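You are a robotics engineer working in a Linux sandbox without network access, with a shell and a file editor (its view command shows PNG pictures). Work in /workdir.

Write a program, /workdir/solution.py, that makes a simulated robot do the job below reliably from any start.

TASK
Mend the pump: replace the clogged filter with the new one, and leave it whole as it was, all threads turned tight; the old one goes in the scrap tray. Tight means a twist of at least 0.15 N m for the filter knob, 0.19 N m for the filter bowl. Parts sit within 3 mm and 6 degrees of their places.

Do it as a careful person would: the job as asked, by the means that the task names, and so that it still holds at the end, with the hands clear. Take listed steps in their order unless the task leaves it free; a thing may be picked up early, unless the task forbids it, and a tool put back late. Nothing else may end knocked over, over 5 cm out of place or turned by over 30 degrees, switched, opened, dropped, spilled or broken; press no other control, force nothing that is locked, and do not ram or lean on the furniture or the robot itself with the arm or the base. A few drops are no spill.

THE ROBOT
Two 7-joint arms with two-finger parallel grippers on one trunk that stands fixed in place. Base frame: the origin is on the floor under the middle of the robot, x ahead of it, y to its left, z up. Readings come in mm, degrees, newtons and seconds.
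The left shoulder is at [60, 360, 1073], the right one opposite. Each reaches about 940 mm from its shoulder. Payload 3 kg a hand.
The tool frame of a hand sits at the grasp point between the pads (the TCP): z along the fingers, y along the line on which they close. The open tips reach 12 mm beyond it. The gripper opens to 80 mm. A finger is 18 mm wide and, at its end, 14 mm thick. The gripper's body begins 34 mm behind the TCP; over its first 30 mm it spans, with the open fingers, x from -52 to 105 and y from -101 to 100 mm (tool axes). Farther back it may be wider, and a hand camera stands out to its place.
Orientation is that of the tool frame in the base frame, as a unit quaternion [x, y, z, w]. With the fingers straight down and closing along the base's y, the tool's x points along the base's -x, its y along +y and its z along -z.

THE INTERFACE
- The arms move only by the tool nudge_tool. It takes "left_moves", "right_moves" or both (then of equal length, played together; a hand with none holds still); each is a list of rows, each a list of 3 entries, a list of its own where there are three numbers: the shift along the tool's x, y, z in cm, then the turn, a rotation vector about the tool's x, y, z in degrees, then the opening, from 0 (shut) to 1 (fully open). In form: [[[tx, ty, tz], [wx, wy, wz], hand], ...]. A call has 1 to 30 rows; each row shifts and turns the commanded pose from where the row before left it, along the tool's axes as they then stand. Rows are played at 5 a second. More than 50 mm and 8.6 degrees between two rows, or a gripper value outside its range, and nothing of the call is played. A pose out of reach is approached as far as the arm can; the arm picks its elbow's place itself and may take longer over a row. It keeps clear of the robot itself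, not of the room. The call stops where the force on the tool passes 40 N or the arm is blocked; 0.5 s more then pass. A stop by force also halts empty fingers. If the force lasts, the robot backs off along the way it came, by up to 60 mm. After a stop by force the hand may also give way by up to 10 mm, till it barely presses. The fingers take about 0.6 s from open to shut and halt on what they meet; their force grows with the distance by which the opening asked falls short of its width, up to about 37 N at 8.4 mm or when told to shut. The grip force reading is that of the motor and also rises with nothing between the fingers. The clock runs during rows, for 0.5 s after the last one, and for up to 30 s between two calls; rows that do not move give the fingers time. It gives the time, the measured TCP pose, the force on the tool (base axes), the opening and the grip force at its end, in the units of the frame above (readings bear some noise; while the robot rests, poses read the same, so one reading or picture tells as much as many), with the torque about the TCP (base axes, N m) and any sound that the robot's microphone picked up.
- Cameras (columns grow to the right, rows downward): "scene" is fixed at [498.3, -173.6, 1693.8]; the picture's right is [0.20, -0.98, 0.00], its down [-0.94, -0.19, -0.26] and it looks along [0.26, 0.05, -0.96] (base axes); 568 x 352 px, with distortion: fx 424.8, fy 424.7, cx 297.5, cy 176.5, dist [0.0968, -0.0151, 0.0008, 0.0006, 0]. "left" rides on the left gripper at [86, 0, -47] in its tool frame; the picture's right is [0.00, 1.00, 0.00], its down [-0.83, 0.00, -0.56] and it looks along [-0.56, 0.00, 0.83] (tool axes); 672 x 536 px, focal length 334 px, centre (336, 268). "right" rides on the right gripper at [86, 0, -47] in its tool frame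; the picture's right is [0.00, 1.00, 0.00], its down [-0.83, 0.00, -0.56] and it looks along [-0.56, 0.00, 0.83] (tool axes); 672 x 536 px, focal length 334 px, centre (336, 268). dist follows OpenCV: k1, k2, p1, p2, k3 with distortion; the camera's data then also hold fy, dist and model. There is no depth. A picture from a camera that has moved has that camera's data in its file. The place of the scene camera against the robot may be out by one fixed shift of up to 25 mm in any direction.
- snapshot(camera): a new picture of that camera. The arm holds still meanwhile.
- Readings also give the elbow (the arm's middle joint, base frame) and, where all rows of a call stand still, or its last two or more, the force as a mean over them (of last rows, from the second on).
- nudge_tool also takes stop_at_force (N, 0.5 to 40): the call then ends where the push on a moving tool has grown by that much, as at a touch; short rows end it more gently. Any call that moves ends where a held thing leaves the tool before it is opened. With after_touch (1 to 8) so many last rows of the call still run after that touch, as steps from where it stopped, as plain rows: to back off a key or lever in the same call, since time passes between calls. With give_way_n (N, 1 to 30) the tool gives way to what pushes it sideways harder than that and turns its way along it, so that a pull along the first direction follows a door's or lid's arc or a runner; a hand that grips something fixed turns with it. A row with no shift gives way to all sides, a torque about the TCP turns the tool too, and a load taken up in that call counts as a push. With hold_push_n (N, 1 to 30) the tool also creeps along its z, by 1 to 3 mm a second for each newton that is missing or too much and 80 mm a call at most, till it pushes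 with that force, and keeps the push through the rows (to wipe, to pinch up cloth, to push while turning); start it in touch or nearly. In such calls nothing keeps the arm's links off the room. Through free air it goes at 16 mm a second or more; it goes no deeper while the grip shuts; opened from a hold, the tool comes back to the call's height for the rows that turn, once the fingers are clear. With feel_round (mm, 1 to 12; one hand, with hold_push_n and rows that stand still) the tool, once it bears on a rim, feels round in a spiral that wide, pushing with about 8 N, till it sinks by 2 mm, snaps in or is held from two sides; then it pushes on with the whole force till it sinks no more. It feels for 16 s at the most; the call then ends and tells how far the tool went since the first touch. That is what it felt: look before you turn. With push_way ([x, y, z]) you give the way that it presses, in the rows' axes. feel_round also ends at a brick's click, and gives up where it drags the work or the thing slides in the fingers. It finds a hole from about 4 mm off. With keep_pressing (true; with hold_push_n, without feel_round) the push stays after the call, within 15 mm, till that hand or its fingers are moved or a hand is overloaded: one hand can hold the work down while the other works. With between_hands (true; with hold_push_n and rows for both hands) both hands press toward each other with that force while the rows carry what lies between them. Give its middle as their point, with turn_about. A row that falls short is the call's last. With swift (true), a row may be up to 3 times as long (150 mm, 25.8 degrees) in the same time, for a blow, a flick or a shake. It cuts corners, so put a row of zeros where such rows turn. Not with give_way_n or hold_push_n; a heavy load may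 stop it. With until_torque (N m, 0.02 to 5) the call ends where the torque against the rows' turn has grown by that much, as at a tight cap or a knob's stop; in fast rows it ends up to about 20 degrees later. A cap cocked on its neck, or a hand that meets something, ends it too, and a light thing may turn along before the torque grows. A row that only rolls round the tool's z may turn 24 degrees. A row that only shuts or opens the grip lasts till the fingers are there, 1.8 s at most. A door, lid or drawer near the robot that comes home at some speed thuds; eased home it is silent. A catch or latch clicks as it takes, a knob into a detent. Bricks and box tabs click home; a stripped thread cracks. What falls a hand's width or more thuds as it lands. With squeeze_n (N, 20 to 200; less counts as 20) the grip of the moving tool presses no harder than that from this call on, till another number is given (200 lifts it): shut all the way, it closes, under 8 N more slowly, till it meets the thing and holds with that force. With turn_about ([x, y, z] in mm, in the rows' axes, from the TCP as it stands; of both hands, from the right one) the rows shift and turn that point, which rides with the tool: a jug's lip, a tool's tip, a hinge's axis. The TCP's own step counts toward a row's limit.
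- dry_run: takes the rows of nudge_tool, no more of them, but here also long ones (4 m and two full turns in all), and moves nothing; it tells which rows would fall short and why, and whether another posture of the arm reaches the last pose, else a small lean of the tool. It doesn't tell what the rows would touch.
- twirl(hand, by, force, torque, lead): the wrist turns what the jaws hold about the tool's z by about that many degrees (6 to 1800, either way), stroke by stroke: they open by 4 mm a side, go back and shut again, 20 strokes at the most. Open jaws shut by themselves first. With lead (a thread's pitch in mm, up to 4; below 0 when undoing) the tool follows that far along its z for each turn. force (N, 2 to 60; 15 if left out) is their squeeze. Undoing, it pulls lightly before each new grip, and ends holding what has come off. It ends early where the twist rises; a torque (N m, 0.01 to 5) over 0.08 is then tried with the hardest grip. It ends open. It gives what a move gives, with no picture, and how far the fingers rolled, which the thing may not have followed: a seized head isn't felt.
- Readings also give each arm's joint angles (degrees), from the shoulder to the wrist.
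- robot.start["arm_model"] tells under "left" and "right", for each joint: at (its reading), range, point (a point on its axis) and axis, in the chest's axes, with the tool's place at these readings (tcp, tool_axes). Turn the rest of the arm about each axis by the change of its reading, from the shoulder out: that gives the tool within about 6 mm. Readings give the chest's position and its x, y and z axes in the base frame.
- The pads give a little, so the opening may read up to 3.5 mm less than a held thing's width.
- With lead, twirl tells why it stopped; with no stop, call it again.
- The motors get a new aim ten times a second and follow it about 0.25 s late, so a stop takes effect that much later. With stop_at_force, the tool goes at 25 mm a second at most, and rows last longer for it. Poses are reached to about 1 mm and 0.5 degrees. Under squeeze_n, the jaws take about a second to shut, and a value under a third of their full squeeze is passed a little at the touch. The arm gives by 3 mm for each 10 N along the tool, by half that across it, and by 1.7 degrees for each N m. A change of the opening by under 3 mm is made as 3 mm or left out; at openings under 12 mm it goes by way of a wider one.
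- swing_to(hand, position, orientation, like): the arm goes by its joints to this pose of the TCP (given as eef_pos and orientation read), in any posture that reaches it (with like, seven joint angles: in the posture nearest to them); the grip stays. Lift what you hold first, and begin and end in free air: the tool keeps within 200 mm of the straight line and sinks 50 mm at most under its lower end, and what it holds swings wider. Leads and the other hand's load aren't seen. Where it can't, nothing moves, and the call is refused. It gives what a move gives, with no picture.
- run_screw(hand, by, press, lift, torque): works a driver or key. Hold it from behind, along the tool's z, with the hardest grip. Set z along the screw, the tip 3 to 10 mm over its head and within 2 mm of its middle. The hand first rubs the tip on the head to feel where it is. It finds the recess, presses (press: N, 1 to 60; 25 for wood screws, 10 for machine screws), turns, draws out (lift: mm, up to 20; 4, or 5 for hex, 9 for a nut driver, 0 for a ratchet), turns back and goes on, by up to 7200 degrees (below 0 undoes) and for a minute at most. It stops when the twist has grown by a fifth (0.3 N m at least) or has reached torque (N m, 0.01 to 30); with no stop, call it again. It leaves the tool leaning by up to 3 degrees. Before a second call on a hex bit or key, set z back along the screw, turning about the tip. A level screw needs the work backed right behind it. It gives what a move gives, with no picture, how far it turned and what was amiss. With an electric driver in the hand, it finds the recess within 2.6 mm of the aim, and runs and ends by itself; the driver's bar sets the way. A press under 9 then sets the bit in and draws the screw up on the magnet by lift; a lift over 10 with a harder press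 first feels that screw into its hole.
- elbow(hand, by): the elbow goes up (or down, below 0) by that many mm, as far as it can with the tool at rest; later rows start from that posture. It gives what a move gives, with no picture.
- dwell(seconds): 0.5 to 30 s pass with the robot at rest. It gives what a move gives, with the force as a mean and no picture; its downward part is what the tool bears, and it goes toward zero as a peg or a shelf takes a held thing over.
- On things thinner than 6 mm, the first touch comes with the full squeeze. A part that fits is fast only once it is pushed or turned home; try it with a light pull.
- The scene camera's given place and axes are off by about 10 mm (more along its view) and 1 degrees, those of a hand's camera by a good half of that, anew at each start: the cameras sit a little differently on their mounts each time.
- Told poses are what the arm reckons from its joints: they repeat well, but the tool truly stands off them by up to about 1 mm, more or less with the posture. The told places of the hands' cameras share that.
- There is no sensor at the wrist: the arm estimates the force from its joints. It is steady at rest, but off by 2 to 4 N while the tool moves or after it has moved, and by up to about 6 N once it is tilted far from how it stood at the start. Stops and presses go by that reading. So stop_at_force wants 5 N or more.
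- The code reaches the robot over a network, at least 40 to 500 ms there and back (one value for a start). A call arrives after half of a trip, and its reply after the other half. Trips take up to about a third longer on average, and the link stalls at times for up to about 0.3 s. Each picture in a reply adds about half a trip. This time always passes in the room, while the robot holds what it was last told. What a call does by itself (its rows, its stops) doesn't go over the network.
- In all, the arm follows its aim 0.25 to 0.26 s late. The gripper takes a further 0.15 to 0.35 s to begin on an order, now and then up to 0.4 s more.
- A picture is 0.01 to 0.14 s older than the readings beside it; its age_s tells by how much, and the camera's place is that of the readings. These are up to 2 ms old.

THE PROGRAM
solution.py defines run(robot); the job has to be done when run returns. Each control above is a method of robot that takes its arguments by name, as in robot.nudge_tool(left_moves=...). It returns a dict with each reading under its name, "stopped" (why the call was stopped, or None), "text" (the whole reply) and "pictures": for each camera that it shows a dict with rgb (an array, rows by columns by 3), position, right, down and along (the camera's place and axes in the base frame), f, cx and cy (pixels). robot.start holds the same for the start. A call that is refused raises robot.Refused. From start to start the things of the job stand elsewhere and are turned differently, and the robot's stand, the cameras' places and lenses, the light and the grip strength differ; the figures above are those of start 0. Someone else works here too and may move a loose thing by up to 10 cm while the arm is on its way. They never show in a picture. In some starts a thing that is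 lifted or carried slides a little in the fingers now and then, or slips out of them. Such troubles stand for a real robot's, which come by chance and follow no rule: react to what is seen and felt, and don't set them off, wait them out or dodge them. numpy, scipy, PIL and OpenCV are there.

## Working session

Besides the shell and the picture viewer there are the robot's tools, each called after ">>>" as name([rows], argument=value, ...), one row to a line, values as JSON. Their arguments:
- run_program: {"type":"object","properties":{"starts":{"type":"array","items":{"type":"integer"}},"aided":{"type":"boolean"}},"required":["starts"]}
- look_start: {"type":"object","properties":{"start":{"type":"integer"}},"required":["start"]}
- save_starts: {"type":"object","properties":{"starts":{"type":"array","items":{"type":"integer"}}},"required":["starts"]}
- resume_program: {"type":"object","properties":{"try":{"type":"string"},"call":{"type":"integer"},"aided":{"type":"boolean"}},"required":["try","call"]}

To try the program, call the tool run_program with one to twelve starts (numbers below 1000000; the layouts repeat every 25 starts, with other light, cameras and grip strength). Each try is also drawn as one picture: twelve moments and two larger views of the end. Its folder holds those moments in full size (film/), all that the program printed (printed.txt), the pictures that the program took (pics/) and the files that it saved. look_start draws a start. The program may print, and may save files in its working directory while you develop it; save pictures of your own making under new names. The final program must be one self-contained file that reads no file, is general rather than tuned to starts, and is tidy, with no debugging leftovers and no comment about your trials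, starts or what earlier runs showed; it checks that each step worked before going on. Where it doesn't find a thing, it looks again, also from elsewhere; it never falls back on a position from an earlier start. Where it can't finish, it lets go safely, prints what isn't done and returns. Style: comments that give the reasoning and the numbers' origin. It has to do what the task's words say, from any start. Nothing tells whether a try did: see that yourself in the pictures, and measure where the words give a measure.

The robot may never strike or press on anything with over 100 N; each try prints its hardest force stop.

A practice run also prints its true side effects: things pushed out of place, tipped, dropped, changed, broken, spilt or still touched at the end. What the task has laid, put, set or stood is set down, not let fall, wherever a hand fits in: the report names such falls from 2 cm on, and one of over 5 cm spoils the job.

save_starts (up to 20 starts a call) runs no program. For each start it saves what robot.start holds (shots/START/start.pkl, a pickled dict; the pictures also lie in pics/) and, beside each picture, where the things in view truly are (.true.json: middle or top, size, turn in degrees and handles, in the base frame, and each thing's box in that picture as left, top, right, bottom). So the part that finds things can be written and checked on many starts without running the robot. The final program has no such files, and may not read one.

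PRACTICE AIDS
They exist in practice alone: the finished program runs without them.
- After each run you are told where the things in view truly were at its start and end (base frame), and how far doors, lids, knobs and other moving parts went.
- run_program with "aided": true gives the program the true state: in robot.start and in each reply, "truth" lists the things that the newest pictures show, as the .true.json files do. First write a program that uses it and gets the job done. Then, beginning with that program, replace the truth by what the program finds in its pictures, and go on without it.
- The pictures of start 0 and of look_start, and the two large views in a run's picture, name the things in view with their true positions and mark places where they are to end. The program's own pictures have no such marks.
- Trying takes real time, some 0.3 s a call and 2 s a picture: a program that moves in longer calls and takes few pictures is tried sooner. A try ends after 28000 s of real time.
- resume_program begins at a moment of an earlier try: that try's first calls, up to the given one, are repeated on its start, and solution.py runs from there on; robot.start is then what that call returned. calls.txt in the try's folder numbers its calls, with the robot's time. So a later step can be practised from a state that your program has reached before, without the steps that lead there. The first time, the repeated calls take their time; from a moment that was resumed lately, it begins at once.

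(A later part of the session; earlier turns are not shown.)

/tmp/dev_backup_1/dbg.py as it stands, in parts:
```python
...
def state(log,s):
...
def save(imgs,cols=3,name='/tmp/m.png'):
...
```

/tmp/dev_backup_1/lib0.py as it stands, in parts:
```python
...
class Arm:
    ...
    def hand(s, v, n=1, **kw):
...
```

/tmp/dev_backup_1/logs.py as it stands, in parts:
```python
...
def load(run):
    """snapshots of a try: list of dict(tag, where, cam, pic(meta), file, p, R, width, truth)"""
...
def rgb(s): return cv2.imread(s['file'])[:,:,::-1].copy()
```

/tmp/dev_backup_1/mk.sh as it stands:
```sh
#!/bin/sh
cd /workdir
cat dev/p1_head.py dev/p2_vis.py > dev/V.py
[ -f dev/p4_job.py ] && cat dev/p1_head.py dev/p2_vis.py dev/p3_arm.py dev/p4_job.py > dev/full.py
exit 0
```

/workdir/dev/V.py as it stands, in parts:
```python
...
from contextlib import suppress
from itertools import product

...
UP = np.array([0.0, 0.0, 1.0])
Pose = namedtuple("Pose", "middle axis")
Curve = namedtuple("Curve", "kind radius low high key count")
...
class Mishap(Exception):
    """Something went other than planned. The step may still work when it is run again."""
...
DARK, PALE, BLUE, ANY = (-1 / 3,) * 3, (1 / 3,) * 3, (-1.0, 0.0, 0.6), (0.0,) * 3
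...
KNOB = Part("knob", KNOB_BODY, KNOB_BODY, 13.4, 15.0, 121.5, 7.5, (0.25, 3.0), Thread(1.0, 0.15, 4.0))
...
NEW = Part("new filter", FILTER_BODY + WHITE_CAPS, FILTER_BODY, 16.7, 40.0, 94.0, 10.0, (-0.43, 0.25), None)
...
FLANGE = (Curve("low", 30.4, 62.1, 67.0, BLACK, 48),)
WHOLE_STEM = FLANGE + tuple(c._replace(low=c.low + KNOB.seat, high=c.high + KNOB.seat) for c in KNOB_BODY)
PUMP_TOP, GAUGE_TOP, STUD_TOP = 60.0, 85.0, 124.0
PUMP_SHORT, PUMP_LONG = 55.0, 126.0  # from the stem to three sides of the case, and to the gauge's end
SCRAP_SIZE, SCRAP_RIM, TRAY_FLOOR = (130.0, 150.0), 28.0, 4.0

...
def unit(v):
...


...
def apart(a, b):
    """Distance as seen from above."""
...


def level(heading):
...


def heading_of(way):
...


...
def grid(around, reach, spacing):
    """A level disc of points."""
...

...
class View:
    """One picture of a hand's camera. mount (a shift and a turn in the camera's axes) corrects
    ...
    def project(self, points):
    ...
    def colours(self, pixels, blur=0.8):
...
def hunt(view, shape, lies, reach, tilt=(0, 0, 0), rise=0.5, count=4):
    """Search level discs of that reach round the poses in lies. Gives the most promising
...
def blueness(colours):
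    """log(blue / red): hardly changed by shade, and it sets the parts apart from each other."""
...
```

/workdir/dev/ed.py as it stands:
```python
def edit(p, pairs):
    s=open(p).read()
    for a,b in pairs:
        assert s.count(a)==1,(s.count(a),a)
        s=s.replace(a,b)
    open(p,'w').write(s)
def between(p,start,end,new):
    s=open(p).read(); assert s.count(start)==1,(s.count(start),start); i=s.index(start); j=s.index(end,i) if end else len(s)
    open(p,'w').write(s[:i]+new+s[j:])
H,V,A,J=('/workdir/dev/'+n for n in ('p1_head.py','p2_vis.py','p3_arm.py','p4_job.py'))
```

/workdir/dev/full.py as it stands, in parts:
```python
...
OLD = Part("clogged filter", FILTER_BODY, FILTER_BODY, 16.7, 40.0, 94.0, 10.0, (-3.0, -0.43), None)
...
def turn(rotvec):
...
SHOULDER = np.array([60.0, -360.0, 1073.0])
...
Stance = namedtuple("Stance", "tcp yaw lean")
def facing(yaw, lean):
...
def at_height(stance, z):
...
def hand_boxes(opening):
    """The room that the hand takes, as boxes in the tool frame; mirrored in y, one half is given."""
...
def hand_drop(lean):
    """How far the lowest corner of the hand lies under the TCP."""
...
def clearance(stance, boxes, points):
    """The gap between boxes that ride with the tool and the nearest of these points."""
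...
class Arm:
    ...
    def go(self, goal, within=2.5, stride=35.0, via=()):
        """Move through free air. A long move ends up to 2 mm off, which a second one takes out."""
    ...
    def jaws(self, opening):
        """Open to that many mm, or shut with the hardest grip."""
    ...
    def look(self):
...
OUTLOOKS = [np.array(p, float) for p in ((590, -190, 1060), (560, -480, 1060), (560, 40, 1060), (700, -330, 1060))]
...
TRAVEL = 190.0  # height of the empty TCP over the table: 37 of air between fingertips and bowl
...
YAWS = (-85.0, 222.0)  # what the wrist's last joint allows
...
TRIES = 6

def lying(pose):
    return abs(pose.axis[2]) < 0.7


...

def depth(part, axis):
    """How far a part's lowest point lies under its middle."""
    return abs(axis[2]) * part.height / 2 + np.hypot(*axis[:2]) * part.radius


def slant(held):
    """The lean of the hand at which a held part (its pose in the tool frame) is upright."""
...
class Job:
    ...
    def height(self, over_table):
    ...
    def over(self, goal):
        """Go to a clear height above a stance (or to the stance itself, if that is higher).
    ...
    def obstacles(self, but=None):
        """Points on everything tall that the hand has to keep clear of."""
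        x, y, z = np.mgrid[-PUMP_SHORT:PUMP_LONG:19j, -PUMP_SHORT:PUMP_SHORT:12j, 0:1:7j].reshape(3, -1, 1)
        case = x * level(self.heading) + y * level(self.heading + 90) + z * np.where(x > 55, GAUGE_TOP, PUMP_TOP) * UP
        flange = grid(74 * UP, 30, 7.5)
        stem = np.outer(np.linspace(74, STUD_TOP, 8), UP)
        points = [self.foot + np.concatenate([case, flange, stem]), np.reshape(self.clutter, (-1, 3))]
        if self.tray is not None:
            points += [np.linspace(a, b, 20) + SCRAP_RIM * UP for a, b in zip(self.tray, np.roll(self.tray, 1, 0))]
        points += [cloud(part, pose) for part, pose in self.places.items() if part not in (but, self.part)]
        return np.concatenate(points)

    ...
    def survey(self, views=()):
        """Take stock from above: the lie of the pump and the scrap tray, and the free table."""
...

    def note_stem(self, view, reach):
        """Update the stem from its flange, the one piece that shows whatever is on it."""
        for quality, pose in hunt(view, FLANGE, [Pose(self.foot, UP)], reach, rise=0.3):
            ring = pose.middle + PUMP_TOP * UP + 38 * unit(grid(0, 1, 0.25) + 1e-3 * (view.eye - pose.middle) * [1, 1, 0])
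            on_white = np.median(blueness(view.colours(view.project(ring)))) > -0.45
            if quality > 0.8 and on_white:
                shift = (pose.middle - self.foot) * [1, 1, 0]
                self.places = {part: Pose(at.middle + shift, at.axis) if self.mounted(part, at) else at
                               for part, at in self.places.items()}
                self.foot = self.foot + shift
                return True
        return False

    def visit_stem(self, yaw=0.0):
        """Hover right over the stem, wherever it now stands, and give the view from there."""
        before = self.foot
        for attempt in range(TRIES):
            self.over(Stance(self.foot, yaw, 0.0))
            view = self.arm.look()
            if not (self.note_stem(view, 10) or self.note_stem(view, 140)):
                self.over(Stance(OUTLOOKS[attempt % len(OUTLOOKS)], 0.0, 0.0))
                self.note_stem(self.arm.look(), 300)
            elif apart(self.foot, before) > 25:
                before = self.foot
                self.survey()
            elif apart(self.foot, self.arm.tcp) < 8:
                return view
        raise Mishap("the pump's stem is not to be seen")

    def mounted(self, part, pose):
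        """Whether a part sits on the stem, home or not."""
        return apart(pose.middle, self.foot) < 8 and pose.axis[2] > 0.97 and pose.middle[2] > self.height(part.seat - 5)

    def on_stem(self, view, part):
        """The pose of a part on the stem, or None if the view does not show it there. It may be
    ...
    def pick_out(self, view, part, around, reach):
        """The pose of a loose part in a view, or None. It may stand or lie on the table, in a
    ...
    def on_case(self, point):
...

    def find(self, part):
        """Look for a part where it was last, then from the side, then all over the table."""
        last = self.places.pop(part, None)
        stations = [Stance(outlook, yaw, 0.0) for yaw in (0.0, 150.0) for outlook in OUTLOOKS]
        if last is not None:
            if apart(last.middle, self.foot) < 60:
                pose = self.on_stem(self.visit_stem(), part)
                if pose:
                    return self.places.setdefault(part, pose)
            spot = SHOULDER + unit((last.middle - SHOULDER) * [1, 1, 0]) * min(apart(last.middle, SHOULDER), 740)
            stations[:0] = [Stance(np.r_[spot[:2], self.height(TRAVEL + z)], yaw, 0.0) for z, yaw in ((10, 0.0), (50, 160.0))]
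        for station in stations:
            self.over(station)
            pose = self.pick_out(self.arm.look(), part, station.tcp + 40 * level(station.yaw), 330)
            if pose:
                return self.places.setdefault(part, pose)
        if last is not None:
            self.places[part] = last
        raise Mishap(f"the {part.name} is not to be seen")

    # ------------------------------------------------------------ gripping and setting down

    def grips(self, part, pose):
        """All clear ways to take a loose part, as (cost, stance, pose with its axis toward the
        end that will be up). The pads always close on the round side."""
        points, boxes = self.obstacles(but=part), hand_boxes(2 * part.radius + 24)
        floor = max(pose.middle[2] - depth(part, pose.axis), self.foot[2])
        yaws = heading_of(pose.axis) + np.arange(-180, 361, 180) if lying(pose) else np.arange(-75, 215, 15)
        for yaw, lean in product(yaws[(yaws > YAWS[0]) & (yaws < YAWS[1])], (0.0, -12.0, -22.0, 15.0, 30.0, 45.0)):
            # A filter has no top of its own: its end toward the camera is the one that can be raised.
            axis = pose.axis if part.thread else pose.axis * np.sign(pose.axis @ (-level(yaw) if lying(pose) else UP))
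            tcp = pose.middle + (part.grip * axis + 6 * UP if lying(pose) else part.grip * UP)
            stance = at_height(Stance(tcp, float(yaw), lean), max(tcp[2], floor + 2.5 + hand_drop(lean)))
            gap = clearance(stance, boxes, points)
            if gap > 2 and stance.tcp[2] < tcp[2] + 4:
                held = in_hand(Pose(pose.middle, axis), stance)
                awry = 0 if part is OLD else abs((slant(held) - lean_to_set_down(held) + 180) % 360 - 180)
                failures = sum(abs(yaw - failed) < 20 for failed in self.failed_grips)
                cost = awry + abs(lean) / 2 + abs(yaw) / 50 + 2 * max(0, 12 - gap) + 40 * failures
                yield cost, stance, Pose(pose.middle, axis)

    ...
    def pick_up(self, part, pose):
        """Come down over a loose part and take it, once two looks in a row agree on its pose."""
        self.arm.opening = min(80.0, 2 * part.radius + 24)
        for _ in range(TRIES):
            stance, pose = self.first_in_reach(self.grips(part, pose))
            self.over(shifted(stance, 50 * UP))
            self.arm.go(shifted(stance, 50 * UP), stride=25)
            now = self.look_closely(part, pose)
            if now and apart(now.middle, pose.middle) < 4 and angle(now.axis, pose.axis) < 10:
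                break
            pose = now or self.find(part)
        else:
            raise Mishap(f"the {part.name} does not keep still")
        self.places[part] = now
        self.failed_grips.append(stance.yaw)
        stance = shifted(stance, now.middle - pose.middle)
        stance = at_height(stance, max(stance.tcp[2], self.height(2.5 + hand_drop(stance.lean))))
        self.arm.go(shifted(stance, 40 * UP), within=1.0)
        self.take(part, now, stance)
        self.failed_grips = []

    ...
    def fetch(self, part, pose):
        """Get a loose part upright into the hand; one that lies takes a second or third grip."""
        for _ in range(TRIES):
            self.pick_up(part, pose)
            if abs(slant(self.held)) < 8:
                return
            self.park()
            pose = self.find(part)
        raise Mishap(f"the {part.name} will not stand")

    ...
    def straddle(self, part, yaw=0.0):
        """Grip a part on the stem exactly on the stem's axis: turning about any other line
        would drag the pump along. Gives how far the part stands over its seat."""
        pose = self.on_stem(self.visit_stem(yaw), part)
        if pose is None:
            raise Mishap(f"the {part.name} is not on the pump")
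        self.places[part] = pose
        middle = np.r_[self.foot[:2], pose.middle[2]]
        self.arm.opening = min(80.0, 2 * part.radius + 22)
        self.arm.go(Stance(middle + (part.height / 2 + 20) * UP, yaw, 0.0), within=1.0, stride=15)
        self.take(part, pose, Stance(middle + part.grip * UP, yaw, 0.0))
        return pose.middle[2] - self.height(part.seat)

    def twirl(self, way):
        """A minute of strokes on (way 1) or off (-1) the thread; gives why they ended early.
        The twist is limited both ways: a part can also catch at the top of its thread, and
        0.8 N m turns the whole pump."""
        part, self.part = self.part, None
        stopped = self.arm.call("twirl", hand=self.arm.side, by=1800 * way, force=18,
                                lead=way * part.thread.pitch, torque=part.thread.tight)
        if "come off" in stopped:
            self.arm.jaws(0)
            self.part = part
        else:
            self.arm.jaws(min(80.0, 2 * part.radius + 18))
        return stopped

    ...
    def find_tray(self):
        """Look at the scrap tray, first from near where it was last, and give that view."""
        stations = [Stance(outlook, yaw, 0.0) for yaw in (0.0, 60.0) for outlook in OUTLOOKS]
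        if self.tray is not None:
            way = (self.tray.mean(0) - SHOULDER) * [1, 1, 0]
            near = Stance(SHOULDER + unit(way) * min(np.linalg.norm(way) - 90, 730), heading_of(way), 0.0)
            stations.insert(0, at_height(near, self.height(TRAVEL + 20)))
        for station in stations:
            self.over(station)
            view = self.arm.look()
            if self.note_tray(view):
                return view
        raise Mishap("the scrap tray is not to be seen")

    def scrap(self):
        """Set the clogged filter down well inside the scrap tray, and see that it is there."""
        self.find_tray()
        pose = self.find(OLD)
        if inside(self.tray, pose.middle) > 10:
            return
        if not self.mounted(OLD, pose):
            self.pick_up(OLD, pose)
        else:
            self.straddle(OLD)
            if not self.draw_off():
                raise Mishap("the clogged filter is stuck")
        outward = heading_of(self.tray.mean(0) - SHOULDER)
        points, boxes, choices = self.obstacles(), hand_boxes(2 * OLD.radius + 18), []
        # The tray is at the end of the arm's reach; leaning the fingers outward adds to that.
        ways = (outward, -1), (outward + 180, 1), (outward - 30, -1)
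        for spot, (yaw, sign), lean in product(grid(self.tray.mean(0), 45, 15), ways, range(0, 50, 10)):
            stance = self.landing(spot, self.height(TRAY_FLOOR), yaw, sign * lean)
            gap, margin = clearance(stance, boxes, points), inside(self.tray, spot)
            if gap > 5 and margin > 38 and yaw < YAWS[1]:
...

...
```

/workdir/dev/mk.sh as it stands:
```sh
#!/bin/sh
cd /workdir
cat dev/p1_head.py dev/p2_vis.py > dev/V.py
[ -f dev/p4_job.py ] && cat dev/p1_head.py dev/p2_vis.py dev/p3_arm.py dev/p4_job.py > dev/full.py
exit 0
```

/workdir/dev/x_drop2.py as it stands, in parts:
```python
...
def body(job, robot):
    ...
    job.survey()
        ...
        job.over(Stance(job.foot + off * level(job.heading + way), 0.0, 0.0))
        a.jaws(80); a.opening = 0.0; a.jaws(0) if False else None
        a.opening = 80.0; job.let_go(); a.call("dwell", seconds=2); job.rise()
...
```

View /tmp/m.png

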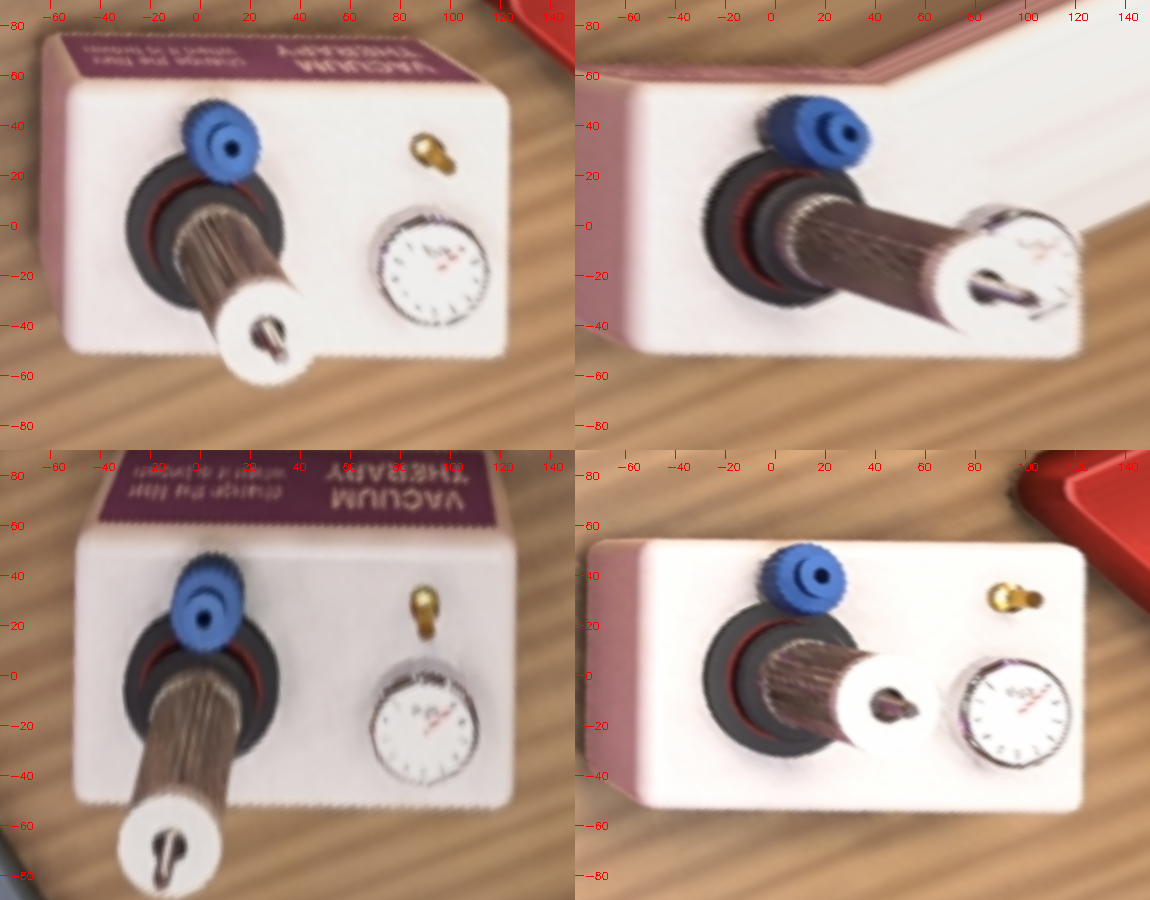

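```bash
cd /workdir && cat > /tmp/e.py <<'E'
from ed import *
edit(H,[('''PUMP_TOP, GAUGE_TOP, STUD_TOP = 60.0, 85.0, 124.0
PUMP_SHORT, PUMP_LONG = 55.0, 126.0  # from the stem to three sides of the case, and to the gauge's end
''','''PUMP_TOP, GAUGE_TOP, FLANGE_TOP, BARB_TOP, STUD_TOP = 60.0, 71.0, 74.0, 85.0, 124.0
PUMP_SHORT, PUMP_LONG = 55.0, 126.0  # from the stem to three sides of the case, and to the fourth
FITTINGS = 90.0  # the gauge (22 in radius) and the hose barb stand this far toward that fourth side
''')])
edit(J,[('''        case = x * level(self.heading) + y * level(self.heading + 90) + z * np.where(x > 55, GAUGE_TOP, PUMP_TOP) * UP
        flange = grid(74 * UP, 30, 7.5)
        stem = np.outer(np.linspace(74, STUD_TOP, 8), UP)
''','''        top = np.select([abs(x - FITTINGS) < 10, abs(x - FITTINGS) < 26], [BARB_TOP, GAUGE_TOP], PUMP_TOP)
        case = x * level(self.heading) + y * level(self.heading + 90) + z * top * UP
        flange = np.concatenate([grid(FLANGE[0].high * UP, FLANGE[0].radius, 5), grid(FLANGE_TOP * UP, 24, 6)])
        stem = np.outer(np.linspace(FLANGE_TOP, STUD_TOP, 8), UP)
'''),
('''            if abs(slant(self.held)) < 8:
                return
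''','''            if abs(slant(self.held)) < 8 and not self.on_case(pose.middle):
                return
'''),
('''        """Get a loose part upright into the hand; one that lies takes a second or third grip."""''',
'''        """Get a loose part upright into the hand. One that lies takes a second or third grip,
        and so does one from the pump's top, where it may have leant on something."""'''),
])
between(J,'    def note_stem(self, view, reach):','    def mounted(self, part, pose):','''    def note_stem(self, view, reach):
        """Update the stem from its flange, the one piece that shows whatever is on it. Where
        it was before, half of it will do: a fallen part may hide the rest."""
        for quality, pose in hunt(view, FLANGE, [Pose(self.foot, UP)], reach, rise=0.3):
            around = pose.middle + PUMP_TOP * UP + 38 * np.array([level(heading) for heading in range(0, 360, 10)])
            on_white = np.median(blueness(view.colours(view.project(around)))) > -0.45  # the wood is redder
            if on_white and quality > (0.45 if apart(pose.middle, self.foot) < 1.5 else 0.8):
                shift = (pose.middle - self.foot) * [1, 1, 0]
                self.places = {part: Pose(at.middle + shift, at.axis) if self.mounted(part, at) else at
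                               for part, at in self.places.items()}
                self.foot = self.foot + shift
                return True
        return False

    def visit_stem(self, yaw=0.0):
        """Hover right over the stem, wherever it now stands, and give the view from there."""
        before, other_ways = self.foot, cycle(zip(OUTLOOKS, (180.0, -70.0, 100.0, 0.0)))
        for _ in range(TRIES):
            self.over(Stance(self.foot, yaw, 0.0))
            view = self.arm.look()
            if not (self.note_stem(view, 10) or self.note_stem(view, 140)):
                outlook, yaw = next(other_ways)
                self.over(Stance(outlook, 0.0, 0.0))
                self.note_stem(self.arm.look(), 300)
            elif apart(self.foot, before) > 25:
                before = self.foot
                self.survey()
            elif apart(self.foot, self.arm.tcp) < 8:
                return view
        raise Mishap("the pump's stem is not to be seen")

''')
between(J,'    def find(self, part):','    # ------------------------------------------------------------ gripping and','''    def sightings(self, part):
        """Look for a part where it was last, then from the other side, then all over the table."""
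        last = self.places.get(part)
        stations = [Stance(outlook, yaw, 0.0) for yaw in (0.0, 150.0) for outlook in OUTLOOKS]
        if last is not None:
            if apart(last.middle, self.foot) < 60:
                yield self.on_stem(self.visit_stem(), part)
            spot = at_most(last.middle, 740)
            stations[:0] = [Stance(np.r_[spot, self.height(TRAVEL + 10)], 0.0, 0.0),
                            Stance(np.r_[spot, self.height(TRAVEL + 50)], 160.0, 0.0)]
        for station in stations:
            self.over(station)
            yield self.pick_out(self.arm.look(), part, station.tcp + 40 * level(station.yaw), 330)

    def find(self, part):
        for pose in filter(None, self.sightings(part)):
            self.places[part] = pose
            return pose
        raise Mishap(f"the {part.name} is not to be seen")

''')
edit(J,[('''def lying(pose):''','''def at_most(point, reach):
    """A point's x and y, drawn in toward the shoulder if it lies beyond that reach."""
    return SHOULDER[:2] + unit((point - SHOULDER)[:2]) * min(apart(point, SHOULDER), reach)


def lying(pose):'''),
('''            way = (self.tray.mean(0) - SHOULDER) * [1, 1, 0]
            near = Stance(SHOULDER + unit(way) * min(np.linalg.norm(way) - 90, 730), heading_of(way), 0.0)
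            stations.insert(0, at_height(near, self.height(TRAVEL + 20)))
''','''            middle = self.tray.mean(0)
            spot = at_most(middle, min(apart(middle, SHOULDER) - 90, 730))
            stations.insert(0, Stance(np.r_[spot, self.height(TRAVEL + 20)], heading_of(middle - SHOULDER), 0.0))
''')])
edit(H,[('from itertools import product','from itertools import cycle, product')])
E
dev/py /tmp/e.py; dev/mk.sh
cat > /tmp/t.py <<'E'
from dbg import *
R='/workdir/runs/033_start22'
for i in (58,32):
    job,v,s=at(R,i)
    print(job.note_stem(v,10))
    pose=job.pick_out(v,KNOB,v.tcp+40*level(0),330)
    for c,st,p in sorted(job.grips(KNOB,pose),key=lambda c:c[0])[:8]: print('  ',round(c),st.yaw,st.lean,st.tcp-job.foot)
    points, boxes = job.obstacles(but=KNOB), hand_boxes(2 * KNOB.radius + 24)
    for lean in (0,15,30,45,-22):
        print(lean,[int(clearance(Stance(pose.middle+7.5*UP,yaw,lean),boxes,points)) for yaw in range(-75,215,15)], round(hand_drop(lean),1))
E
dev/py /tmp/t.py
```

```text
True
   30 -15.0 -22.0 [-32.57  19.54  77.17]
   31 -30.0 -22.0 [-32.57  19.54  77.17]
   37 135.0 30.0 [-32.57  19.54  77.68]
   37 150.0 30.0 [-32.57  19.54  77.68]
   38 165.0 30.0 [-32.57  19.54  77.68]
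   43 165.0 45.0 [-32.57  19.54  77.83]
   44 150.0 45.0 [-32.57  19.54  77.83]
0 [0, 0, 0, 0, 0, 0, 0, 0, 0, 0, 0, 0, 0, 0, 0, 0, 0, 0, 0, 0] 12.1
15 [0, 0, 0, 0, 0, 0, 0, 0, 0, 0, 0, 0, 0, 0, 0, 0, 0, 0, 0, 0] 14.3
30 [0, 0, 0, 0, 0, 0, 0, 0, 0, 0, 0, 0, 0, 0, 0, 0, 0, 0, 0, 0] 15.5
45 [0, 0, 0, 0, 0, 0, 0, 0, 0, 0, 0, 0, 0, 0, 0, 0, 0, 0, 0, 0] 15.6
-22 [0, 0, 0, 0, 0, 0, 0, 0, 0, 0, 0, 0, 0, 0, 0, 0, 0, 0, 0, 0] 15.0
True
   128 -15.0 -22.0 [-32.56  20.25  77.28]
   129 -30.0 -22.0 [-32.56  20.25  77.28]
   130 -45.0 -22.0 [-32.56  20.25  77.28]
   187 135.0 30.0 [-32.56  20.25  77.8 ]
   187 150.0 30.0 [-32.56  20.25  77.8 ]
   188 165.0 30.0 [-32.56  20.25  77.8 ]
   209 165.0 45.0 [-32.56  20.25  77.95]
   209 150.0 45.0 [-32.56  20.25  77.95]
0 [0, 0, 0, 0, 0, 0, 0, 0, 0, 0, 0, 0, 0, 0, 0, 0, 0, 0, 0, 0] 12.1
15 [0, 0, 0, 0, 0, 0, 0, 0, 0, 0, 0, 0, 0, 0, 0, 0, 0, 0, 0, 0] 14.3
30 [0, 0, 0, 0, 0, 0, 0, 0, 0, 0, 0, 0, 0, 0, 0, 0, 0, 0, 0, 0] 15.5
45 [0, 0, 0, 0, 0, 0, 0, 0, 0, 0, 0, 0, 0, 0, 0, 0, 0, 0, 0, 0] 15.6
-22 [0, 0, 0, 0, 0, 0, 0, 0, 0, 0, 0, 0, 0, 0, 0, 0, 0, 0, 0, 0] 15.0
```

```bash
cd /workdir && sed -i 's/a.jaws(80); a.opening = 0.0; a.jaws(0) if False else None/a.jaws(80)/' dev/x_drop2.py && (cat dev/x_drop2.py; echo 'PLAN=[(3,90),(6,180),(10,0),(15,90),(22,0),(30,0),(45,0),(80,10),(35,180),(2,270),(4,0)]') > /tmp/x.py; python3 dev/res.py 023_start22 152 /tmp/x.py
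```

```text
built from go<line_up<lower_onto_stem<put_on
```

>>> resume_program(try="023_start22", call=152, aided=true)

```text
start 22: the program ran to its end; ended at 718 s after 164 calls; force stops 0; side effects: none; picture: runs/034_start22/film.png
truly, at the start (base frame, mm): vacuum therapy pump middle [764.0, -120.0, 802.0], turned -115.0 degrees; filter middle [776.0, -421.0, 764.0], turned -82.0 degrees; filter knob middle [749.0, -153.0, 861.0], turned -115.0 degrees; filter bowl middle [749.0, -153.0, 844.0], turned -115.0 degrees; clogged filter middle [749.0, -153.0, 834.0], turned -115.0 degrees; scrap top [776.0, 102.0, 744.0], turned -64.0 degrees; scrap tray middle [776.0, 102.0, 754.0], turned -64.0 degrees
truly, at the end (base frame, mm): vacuum therapy pump middle [763.0, -121.0, 802.0], turned -115.0 degrees; filter middle [748.0, -153.0, 834.0], turned -80.0 degrees; filter knob middle [769.0, -114.0, 809.0], turned -20.0 degrees; filter bowl middle [649.0, -280.0, 777.0], turned 65.0 degrees; clogged filter middle [746.0, 101.0, 764.0], turned -112.0 degrees; scrap top [776.0, 102.0, 744.0], turned -64.0 degrees; scrap tray middle [776.0, 102.0, 754.0], turned -64.0 degrees; spares tray middle [826.0, -383.0, 746.0], turned -82.0 degrees; leaflet middle [1077.0, -264.0, 873.0], turned -91.0 degrees
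drop 3/90: (([-36.0, 22.0, 71.0], 169), ([763.0, -120.0], -115.0))
   after 68s: (([-0.0, 1.0, 126.0], 0), ([763.0, -120.0], -115.0))
drop 6/180: (([-14.0, -36.0, 71.0], 168), ([763.0, -121.0], -115.0))
   after 66s: (([0.0, 1.0, 126.0], 0), ([763.0, -121.0], -115.0))
drop 10/0: (([22.0, 40.0, 68.0], 180), ([763.0, -121.0], -115.0))
Trying to place: there is no clear way for the hand to get there.
Trying to place: there is no clear way for the hand to get there.
Trying to place: there is no clear way for the hand to get there.
Trying to place: there is no clear way for the hand to get there.
Trying to place: there is no clear way for the hand to get there.
Trying to place: there is no clear way for the hand to get there.
FAILED
```

```bash
cd /workdir && cat > /tmp/e.py <<'E'
from ed import *
edit(J,[('''        for yaw, lean in product(yaws[(yaws > YAWS[0]) & (yaws < YAWS[1])], (0.0, -12.0, -22.0, 15.0, 30.0, 45.0)):''',
'''        for yaw, lean in product(yaws[(yaws > YAWS[0]) & (yaws < YAWS[1])], np.arange(-22.5, 46, 7.5)):''')])
E
dev/py /tmp/e.py; dev/mk.sh
cat > /tmp/t.py <<'E'
from dbg import *
import time
job,v,s=at('/workdir/runs/033_start22',32)
def show(part,axis_of,z,heading):
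    job.heading=heading
    print(part.name,heading)
    for c in range(48,-49,-12):
        row=''
        for a in range(-48,121,12):
            if np.hypot(a,c)<34 or np.hypot(a-90,c+14)<34: row+='   .'; continue
            m=job.foot+a*level(heading)+c*level(heading+90)+z*UP
            g=list(job.grips(part,Pose(m,axis_of(a,c,heading))))
            row+='%4d'%len(g)
        print(row)
t=time.time()
show(KNOB,lambda a,c,h:-UP,67.5,65); print(time.time()-t)
show(KNOB,lambda a,c,h:-UP,67.5,140)
del job.places[NEW]
show(NEW,lambda a,c,h:level(h+np.degrees(np.arctan2(c,a))+90),77,65)
show(NEW,lambda a,c,h:level(h+np.degrees(np.arctan2(c,a))),77,65)
E
dev/py /tmp/t.py
```

```text
knob 65
  37  33  28  27  23  21   9   3   6   2   3   0   0  19  22
  27  20  14  12  10   8   5   2   3   0   0   0   0   0   3
  15  12   .   .   .   .   .   2   3   0   0   0   0   0   0
  11   4   .   .   .   .   .   2   2   0   .   .   .   .   0
   8   1   .   .   .   .   .   2   2   .   .   .   .   .   .
   9   3   .   .   .   .   .   2   3   .   .   .   .   .   .
  18   9   .   .   .   .   .   1   3   .   .   .   .   .   .
  32  24  19  15  14   7   3   1   4   3   .   .   .   .   5
  46  40  32  28  24  25   7   3   5   4   0   0   0  17  32
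8.408214569091797
knob 140
  38  26  13   7   9  12   9   6  11   3   3   0   0  19  30
  34  17   5   1   0   5   5   5   5   0   0   0   0   0   6
  28  12   .   .   .   .   .   3   6   0   0   0   0   0   0
  25  15   .   .   .   .   .   3   6   0   .   .   .   .   0
  27  10   .   .   .   .   .   4   6   .   .   .   .   .   .
  29  16   .   .   .   .   .   3   7   .   .   .   .   .   .
  35  20   .   .   .   .   .   1   6   .   .   .   .   .   .
  49  32  20  14   8   8   2   3   7   5   .   .   .   .   9
  59  47  33  21  17  17   5   6   7   7   0   0   0  12  33
new filter 65
   0   0   0   0   0   0   0   0   0   0   0   0   0   0   0
   0   0   0   0   0   0   0   0   0   0   0   0   0   0   0
   0   0   .   .   .   .   .   0   0   0   0   0   0   0   0
   0   0   .   .   .   .   .   0   0   0   .   .   .   .   0
   0   0   .   .   .   .   .   0   0   .   .   .   .   .   .
   0   0   .   .   .   .   .   0   0   .   .   .   .   .   .
   0   0   .   .   .   .   .   0   0   .   .   .   .   .   .
   0   0   0   0   0   0   0   0   0   0   .   .   .   .   0
   0   0   0   0   0   0   0   0   0   0   0   0   0   0   0
new filter 65
  11  10   9   9   9   9   3   0   0   0   0   0   0   0   0
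  11  10   7   6   6   4   3   2   0   0   0   0   0   0   0
   9   8   .   .   .   .   .   2   1   0   0   0   0   0   0
   3   1   .   .   .   .   .   1   2   0   .   .   .   .   0
   3   1   .   .   .   .   .   2   3   .   .   .   .   .   .
   4   2   .   .   .   .   .   1   2   .   .   .   .   .   .
   5   7   .   .   .   .   .   2   1   .   .   .   .   .   .
  10  10   8   6   6   4   3   2   0   0   .   .   .   .   0
  12  11  10   9   9   9   3   0   0   0   0   0   0   7   0
```

```bash
cd /workdir && (cat dev/x_drop2.py; echo 'PLAN=[(10,0),(15,90),(22,0),(30,0),(45,0),(80,10),(35,180),(2,270),(4,0),(1.5,180)]') > /tmp/x.py; python3 dev/res.py 023_start22 152 /tmp/x.py
```

```text
built from go<line_up<lower_onto_stem<put_on
```

>>> resume_program(try="023_start22", call=152, aided=true)

```text
start 22: the program ran to its end; ended at 533 s after 36 calls; force stops 0; side effects: none; picture: runs/035_start22/film.png
truly, at the start (base frame, mm): vacuum therapy pump middle [764.0, -120.0, 802.0], turned -115.0 degrees; filter middle [776.0, -421.0, 764.0], turned -82.0 degrees; filter knob middle [749.0, -153.0, 861.0], turned -115.0 degrees; filter bowl middle [749.0, -153.0, 844.0], turned -115.0 degrees; clogged filter middle [749.0, -153.0, 834.0], turned -115.0 degrees; scrap top [776.0, 102.0, 744.0], turned -64.0 degrees; scrap tray middle [776.0, 102.0, 754.0], turned -64.0 degrees
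truly, at the end (base frame, mm): vacuum therapy pump middle [763.0, -120.0, 802.0], turned -115.0 degrees; filter middle [749.0, -153.0, 834.0], turned -80.0 degrees; filter knob middle [752.0, -80.0, 809.0], turned -166.0 degrees; filter bowl middle [649.0, -280.0, 777.0], turned 65.0 degrees; clogged filter middle [746.0, 101.0, 764.0], turned -112.0 degrees; scrap top [776.0, 102.0, 744.0], turned -64.0 degrees; scrap tray middle [776.0, 102.0, 754.0], turned -64.0 degrees; spares tray middle [826.0, -383.0, 746.0], turned -82.0 degrees; leaflet middle [1077.0, -264.0, 873.0], turned -91.0 degrees
drop 10/0: (([4.0, 74.0, 68.0], 180), ([763.0, -120.0], -115.0))
Trying to place: there is no clear way for the hand to get there.
Trying to place: there is no clear way for the hand to get there.
Trying to place: there is no clear way for the hand to get there.
Trying to place: there is no clear way for the hand to get there.
Trying to place: there is no clear way for the hand to get there.
Trying to place: there is no clear way for the hand to get there.
FAILED
```

```bash
cd /workdir && cat > /tmp/t.py <<'E'
from dbg import *
import glob,pickle
from logs import load
out=[]
GAUGE=(Curve("high",21.0,60,69,ANY,40),Curve("low",21.0,61,69,ANY,20))
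ims=[]
for r in sorted(glob.glob('/workdir/runs/02[13]_*')+glob.glob('/workdir/runs/018_*')):
    log,snaps=load(r)
    s=[s for s in snaps if s['tag'].startswith('visit_stem')][0]
    job,v=state(log,s)
    T=s['truth']['vacuum therapy pump']
    true=(T['yaw']+180)%360
    out.append(int(job.heading-true))
    a,c=np.meshgrid(np.arange(55,130,0.5),np.arange(55,-55,-0.5))
    s2=[s for s in snaps if 'find_pump' in s['tag']][0]
    j2,v2=job,state(log,s)[1]
    pic=dict(s2['pic']); pic['rgb']=rgb(s2); v2=View(pic,job.arm.mount,s2['p'],s2['R'],s2['width'])
    P=job.foot+69*UP+a[...,None]*level(true)+c[...,None]*level(true+90)
    ims.append(np.clip(v2.colours(v2.project(P),0.5),0,255).astype(np.uint8).copy())
print(out)
save(ims,8)
E
dev/py /tmp/t.py
```

```text
[0, 0, 2, 1, -1, 1, 1, 0, 1, 1, 1, 3, 2, 1, 0, 2]
```

View /tmp/m.png

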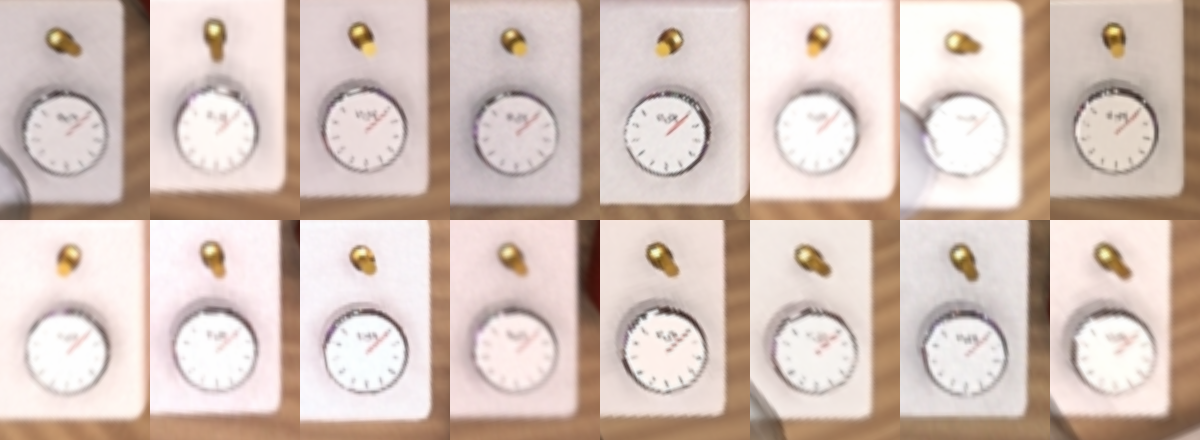

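```bash
cd /workdir && cat > /tmp/e.py <<'E'
from ed import *
edit(H,[('''PUMP_TOP, GAUGE_TOP, FLANGE_TOP, BARB_TOP, STUD_TOP = 60.0, 71.0, 74.0, 85.0, 124.0
PUMP_SHORT, PUMP_LONG = 55.0, 126.0  # from the stem to three sides of the case, and to the fourth
FITTINGS = 90.0  # the gauge (22 in radius) and the hose barb stand this far toward that fourth side
''','''PUMP_TOP = 60.0
PUMP_SHORT, PUMP_LONG = 55.0, 126.0  # from the stem to three sides of the case, and to the gauge's side
# What stands on the case, as x (toward the gauge), y, radius and top: flange, spigot, stem, gauge, hose barb.
POSTS = ((0, 0, 30.4, 67), (0, 0, 24, 74), (0, 0, 5, 124), (88, -12, 22, 71), (88, 34, 7, 85))
''')])
between(J,'''        x, y, z = np.mgrid[-PUMP_SHORT''','''        if self.tray is not None:
            points +=''','''        points = [self.foot + pump_cloud() @ turn(self.heading * UP).T, np.reshape(self.clutter, (-1, 3))]
''')
edit(J,[('''def depth(part, axis):''','''def pump_cloud():
    """Points all through the pump, in its own frame."""
    case = np.mgrid[-PUMP_SHORT:PUMP_LONG:19j, -PUMP_SHORT:PUMP_SHORT:12j, 0:PUMP_TOP:7j].reshape(3, -1).T
    posts = [grid(np.array([x, y, z]), radius, radius / np.ceil(radius / 5))
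             for x, y, radius, top in POSTS for z in range(top, int(PUMP_TOP), -8)]
    return np.concatenate([case, *posts])


def gape(part):
    """The opening that leaves 9 on either side of a part."""
    return 2 * part.radius + 18


def depth(part, axis):'''),
('hand_boxes(2 * part.radius + 24)','hand_boxes(gape(part))'),
('self.arm.opening = min(80.0, 2 * part.radius + 24)','self.arm.opening = gape(part)'),
('self.arm.opening = min(80.0, 2 * part.radius + 22)','self.arm.opening = gape(part)'),
('self.arm.jaws(min(80.0, 2 * part.radius + 18))','self.arm.jaws(gape(part))'),
('hand_boxes(2 * OLD.radius + 18)','hand_boxes(gape(OLD))'),
])
E
dev/py /tmp/e.py; dev/mk.sh; grep -n "STUD_TOP\|GAUGE_TOP" dev/full.py
cat > /tmp/t.py <<'E'
from dbg import *
import time
job,v,s=at('/workdir/runs/033_start22',32)
def show(part,axis_of,z,heading):
    job.heading=heading
    print(part.name,heading)
    for c in range(48,-49,-12):
        row=''
        for a in range(-48,121,12):
            if np.hypot(a,c)<34 or np.hypot(a-88,c+12)<34 or np.hypot(a-88,c-34)<18: row+='   .'; continue
            m=job.foot+a*level(heading)+c*level(heading+90)+z*UP
            g=list(job.grips(part,Pose(m,axis_of(a,c,heading))))
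            row+='%4d'%len(g)
        print(row)
t=time.time()
show(KNOB,lambda a,c,h:-UP,67.5,65); print(time.time()-t)
show(KNOB,lambda a,c,h:level(h+90),73.4,65)
show(KNOB,lambda a,c,h:level(h),73.4,65)
del job.places[NEW]
show(NEW,lambda a,c,h:level(h+np.degrees(np.arctan2(c,a))+90),77,65)
E
dev/py /tmp/t.py
```

```text
knob 65
  36  31  24  26  21  24  25  21  11  16  14   .   .  67  80
  25  19  14  10  10  11   6  10   5  11   .   .   .  35  34
  13   8   .   .   .   .   .   4   4   1   0   .   .   0  12
   8   3   .   .   .   .   .   2   6   0   .   .   .   .   5
   3   1   .   .   .   .   .   2   5   .   .   .   .   .   6
   7   2   .   .   .   .   .   6   4   .   .   .   .   .   .
  14   9   .   .   .   .   .   7   7   .   .   .   .   .  31
  33  20  15  13  10  10  16   8   4   3   .   .   .   .  49
  44  37  30  27  20  27  27  42  13  13  13  18  33  58  74
7.671263933181763
knob 65
   9   9   8   8   8   8   8   9   6   6   9   .   .  10  10
   7   7   5   5   5   5   5   7   0   0   .   .   .   0   0
   0   0   .   .   .   .   .   0   0   0   0   .   .   0   0
   0   0   .   .   .   .   .   0   0   0   .   .   .   .   0
   0   0   .   .   .   .   .   0   0   .   .   .   .   .   0
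   0   0   .   .   .   .   .   0   0   .   .   .   .   .   .
   0   0   .   .   .   .   .   0   0   .   .   .   .   .   0
   0   0   0   0   3   0   0   0   0   0   .   .   .   .   0
   6   5   4   5   5   5   4   3   0   0   0   4   6   0   0
knob 65
   0   0   0   0   0   0   0   4   5   6   0   .   .  10  10
   0   0   0   0   0   0   0   4   5   0   .   .   .   0   8
   0   0   .   .   .   .   .   2   4   0   0   .   .   0   7
   0   0   .   .   .   .   .   2   4   0   .   .   .   .   7
   0   0   .   .   .   .   .   2   4   .   .   .   .   .   7
   0   0   .   .   .   .   .   2   4   .   .   .   .   .   .
   1   0   .   .   .   .   .   2   4   .   .   .   .   .   7
   1   0   0   0   0   0   0   4   4   0   .   .   .   .   8
   1   0   0   0   0   0   0   4   4   0   0   0   0   0  10
new filter 65
   0   0   0   0   0   0   0   0   0   0   0   .   .   0   0
   0   0   0   0   0   0   0   0   0   0   .   .   .   0   0
   0   0   .   .   .   .   .   0   0   0   0   .   .   0   0
   0   0   .   .   .   .   .   0   0   0   .   .   .   .   0
   0   0   .   .   .   .   .   0   0   .   .   .   .   .   0
   0   0   .   .   .   .   .   0   0   .   .   .   .   .   .
   0   0   .   .   .   .   .   0   0   .   .   .   .   .   0
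   0   0   0   0   0   0   0   0   0   0   .   .   .   .   0
   0   0   0   0   0   0   0   0   0   0   0   0   1   9   6
```

```bash
cd /workdir && (cat dev/x_drop2.py; echo 'PLAN=[(10,0),(15,90),(22,0),(30,0),(45,0),(80,10),(35,180),(2,270),(4,0),(1.5,180)]') > /tmp/x.py; python3 dev/res.py 023_start22 152 /tmp/x.py
```

```text
built from go<line_up<lower_onto_stem<put_on
```

>>> resume_program(try="023_start22", call=152, aided=true)

```text
start 22: the program ran to its end; ended at 543 s after 40 calls; force stops 0; side effects: none; picture: runs/036_start22/film.png
truly, at the start (base frame, mm): vacuum therapy pump middle [764.0, -120.0, 802.0], turned -115.0 degrees; filter middle [776.0, -421.0, 764.0], turned -82.0 degrees; filter knob middle [749.0, -153.0, 861.0], turned -115.0 degrees; filter bowl middle [749.0, -153.0, 844.0], turned -115.0 degrees; clogged filter middle [749.0, -153.0, 834.0], turned -115.0 degrees; scrap top [776.0, 102.0, 744.0], turned -64.0 degrees; scrap tray middle [776.0, 102.0, 754.0], turned -64.0 degrees
truly, at the end (base frame, mm): vacuum therapy pump middle [763.0, -120.0, 802.0], turned -115.0 degrees; filter middle [749.0, -153.0, 834.0], turned -80.0 degrees; filter knob middle [742.0, -87.0, 809.0], turned -144.0 degrees; filter bowl middle [649.0, -280.0, 777.0], turned 65.0 degrees; clogged filter middle [746.0, 101.0, 764.0], turned -112.0 degrees; scrap top [776.0, 102.0, 744.0], turned -64.0 degrees; scrap tray middle [776.0, 102.0, 754.0], turned -64.0 degrees; spares tray middle [826.0, -383.0, 746.0], turned -82.0 degrees; leaflet middle [1077.0, -264.0, 873.0], turned -91.0 degrees
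drop 10/0: (([-6.0, 67.0, 68.0], 180), ([763.0, -120.0], -115.0))
Trying to place: there is no clear way for the hand to get there.
Trying to place: there is no clear way for the hand to get there.
Trying to place: there is no clear way for the hand to get there.
Trying to place: there is no clear way for the hand to get there.
Trying to place: there is no clear way for the hand to get there.
Trying to place: there is no clear way for the hand to get there.
FAILED
```

```bash
cd /workdir && python3 dev/trace.py runs/036_start22 | cut -c1-130 | sed -n 9,22p; cat > /tmp/t.py <<'E'
from dbg import *
from logs import load
log,snaps=load('/workdir/runs/036_start22')
s=[s for s in snaps if s['tag'].startswith('sightings<find')][0]
job,v=state(log,s)
pose=job.pick_out(v,KNOB,v.tcp+40*level(0),330); print(pose.middle-job.foot,pose.axis,job.heading)
for c,st,p in sorted(job.grips(KNOB,pose),key=lambda c:c[0]): 
    wrist = st.tcp - 207 * facing(st.yaw, st.lean)[:, 2]
    print('  ',round(c),st.yaw,st.lean,st.tcp-job.foot,round(np.linalg.norm(wrist-SHOULDER)))
seen=set()
for n,kw,rep in log:
    if n=='dry_run' and rep['text'] not in seen: seen.add(rep['text']); print(rep['text'][:400])
E
dev/py /tmp/t.py | head -50
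```

```text
8 nudge jaws<body t=479 p=[ 750.9 -142.9  898.6] y=-0 l=1 w=79.8
9 nudge jaws<let_go<body t=480 p=[ 750.9 -142.9  898.6] y=-0 l=1 w=79.8
10 dwell body t=482 p=[ 750.9 -142.9  898.6] y=-0 l=1 w=79.8
11 nudge go<rise<body t=483 p=[ 750.9 -143.1  930.2] y=-0 l=1 w=79.8
12 snaps _where<body foot=None P[763,-120,802]y-115 N[749,-153,834] K[742,-87,809]t180 B[649,-280,777] O[746,101,764]
13 nudge go<over<visit_stem<sightings<find<place<body t=484 p=[ 748.6 -153.4  931.4] y=-0 l=0 w=79.8
14 snaps visit_stem<sightings<find<place<body foot=[ 748.3 -153.7  740.7] P[763,-120,802]y-115 N[749,-153,834] K[742,-87,809]t180 
15 nudge go<over<sightings<find<place<body t=486 p=[ 750.3 -143.8  940.1] y=-0 l=0 w=79.8
16 snaps sightings<find<place<body foot=[ 748.  -153.7  740.7] P[763,-120,802]y-115 N[749,-153,834] K[742,-87,809]t180 B[649,-280,
   dry x1 all fail
18 dwell recover<body t=493 p=[ 750.3 -142.8  941.3] y=-0 l=0 w=79.8
19 nudge jaws<let_go<recover<body t=494 p=[ 750.4 -142.8  941.3] y=-0 l=0 w=79.8
20 nudge go<over<sightings<find<place<body t=495 p=[742.3 -86.9 940.3] y=-0 l=0 w=79.8
21 snaps sightings<find<place<body foot=[ 748.  -153.7  740.7] P[763,-120,802]y-115 N[749,-153,834] K[742,-87,809]t180 B[649,-280,
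[-5.2  67.25 66.3 ] [ 0.  0. -1.] 66
   174 45.0 22.5 [-5.2  67.25 76.3 ] 812
   185 45.0 30.0 [-5.2  67.25 76.78] 835
right hand would fall short: row 3 (row 3: the arm is stretched; short by 19.0 mm and 7.0 degrees; no clear posture reaches the last pose from here; it does with the tool turned by [21.0, -21.0, 0.0] degrees about the base axes)
right hand would fall short: row 3 (row 3: the arm is stretched; short by 21.0 mm and 8.0 degrees; no clear posture reaches the last pose from here; it does with the tool turned by [21.0, -21.0, 0.0] degrees about the base axes)
right hand would fall short: row 3 (row 3: the arm is stretched; short by 20.0 mm and 8.0 degrees; no clear posture reaches the last pose from here; it does with the tool turned by [21.0, -21.0, 0.0] degrees about the base axes)
```

```bash
cd /workdir && ls runs/036_start22/film; python3 -c "
from PIL import Image
import glob
for f in sorted(glob.glob('runs/036_start22/film/*'))[:14]: print(f, Image.open(f).size)
"; cat > dev/x_hand.py <<'E'
def body(job, robot):
    job.over(Stance(np.array([560.0, -330.0, 1000.0]), 0.0, 0.0)); job.arm.jaws(45)
    left = Arm(robot, "left")
    # the left camera looks level toward -y
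    left.go(Stance(np.array([560.0, 40.0, 1060.0]), -90.0, -50.0))
    for yaw in (0.0, 90.0, -70.0):
        job.arm.go(Stance(np.array([560.0, -170.0, 1050.0]), yaw, 0.0))
        left.reply = job.arm.reply
        robot.snapshot(camera="left")
    job.arm.go(Stance(np.array([560.0, -170.0, 1080.0]), -85.0, -60.0))
    robot.snapshot(camera="left")
E
python3 dev/res.py 036_start22 11 dev/x_hand.py 2>&1 | tail -1; python3 dev/res.py 023_start22 159 dev/x_hand.py
```

```text
00_451s.png
01_451s.png
02_475s.png
03_475s.png
04_475s.png
05_502s.png
06_502s.png
07_534s.png
08_534s.png
09_534s.png
10_543s.png
11_543s.png
runs/036_start22/film/00_451s.png (640, 400)
runs/036_start22/film/01_451s.png (640, 400)
runs/036_start22/film/02_475s.png (640, 400)
runs/036_start22/film/03_475s.png (640, 400)
runs/036_start22/film/04_475s.png (640, 400)
runs/036_start22/film/05_502s.png (640, 400)
runs/036_start22/film/06_502s.png (640, 400)
runs/036_start22/film/07_534s.png (640, 400)
runs/036_start22/film/08_534s.png (640, 400)
runs/036_start22/film/09_534s.png (640, 400)
runs/036_start22/film/10_543s.png (640, 400)
runs/036_start22/film/11_543s.png (640, 400)
KeyError: '_job'
built from go<rise<over<visit_stem<straddle<screw_home<put_on
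```

>>> resume_program(try="023_start22", call=159, aided=true)

```text
start 22: the program ran to its end; ended at 480 s after 11 calls; force stops 0; side effects: none; picture: runs/037_start22/film.png
truly, at the start (base frame, mm): vacuum therapy pump middle [764.0, -120.0, 802.0], turned -115.0 degrees; filter middle [776.0, -421.0, 764.0], turned -82.0 degrees; filter knob middle [749.0, -153.0, 861.0], turned -115.0 degrees; filter bowl middle [749.0, -153.0, 844.0], turned -115.0 degrees; clogged filter middle [749.0, -153.0, 834.0], turned -115.0 degrees; scrap top [776.0, 102.0, 744.0], turned -64.0 degrees; scrap tray middle [776.0, 102.0, 754.0], turned -64.0 degrees
truly, at the end (base frame, mm): vacuum therapy pump middle [763.0, -120.0, 802.0], turned -115.0 degrees; filter middle [748.0, -153.0, 834.0], turned -80.0 degrees; filter knob middle [748.0, -153.0, 867.0], turned 168.0 degrees; filter bowl middle [649.0, -280.0, 777.0], turned 65.0 degrees; clogged filter middle [746.0, 101.0, 764.0], turned -112.0 degrees; scrap top [776.0, 102.0, 744.0], turned -64.0 degrees; scrap tray middle [776.0, 102.0, 754.0], turned -64.0 degrees
```

```bash
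cd /workdir && cat > /tmp/t.py <<'E'
from dbg import *
from logs import load,rgb
log,snaps=load('/workdir/runs/037_start22')
ims=[]
for s in snaps:
    pic=dict(s['pic']); pic['rgb']=rgb(s)
    v=View(pic,np.zeros(6),s['p'],s['R'],s['width'])
    rep=[l[2] for l in log[:s['i']] if 'right_eef_pos' in l[2]][-1]
    p=np.array(rep['right_eef_pos']); R=Rotation.from_quat(rep['right_orientation']).as_matrix()
    im=rgb(s)
    for lo,hi in hand_boxes(45.0)[:4]:
        for sg in (1,-1):
            C=np.array([[x,sg*y,z] for x in (lo[0],hi[0]) for y in (lo[1],hi[1]) for z in (lo[2],hi[2])])
            px=v.project(p+C@R.T).astype(int)
            for a in range(8):
                for b in (1,2,4):
                    if not a&b and (lo[1]>0 or (a|b)&2): cv2.line(im,tuple(map(int,px[a])),tuple(map(int,px[a|b])),(0,255,0),1)
    ims.append(im)
save(ims,2)
E
dev/py /tmp/t.py
```

```text
(no output)
```

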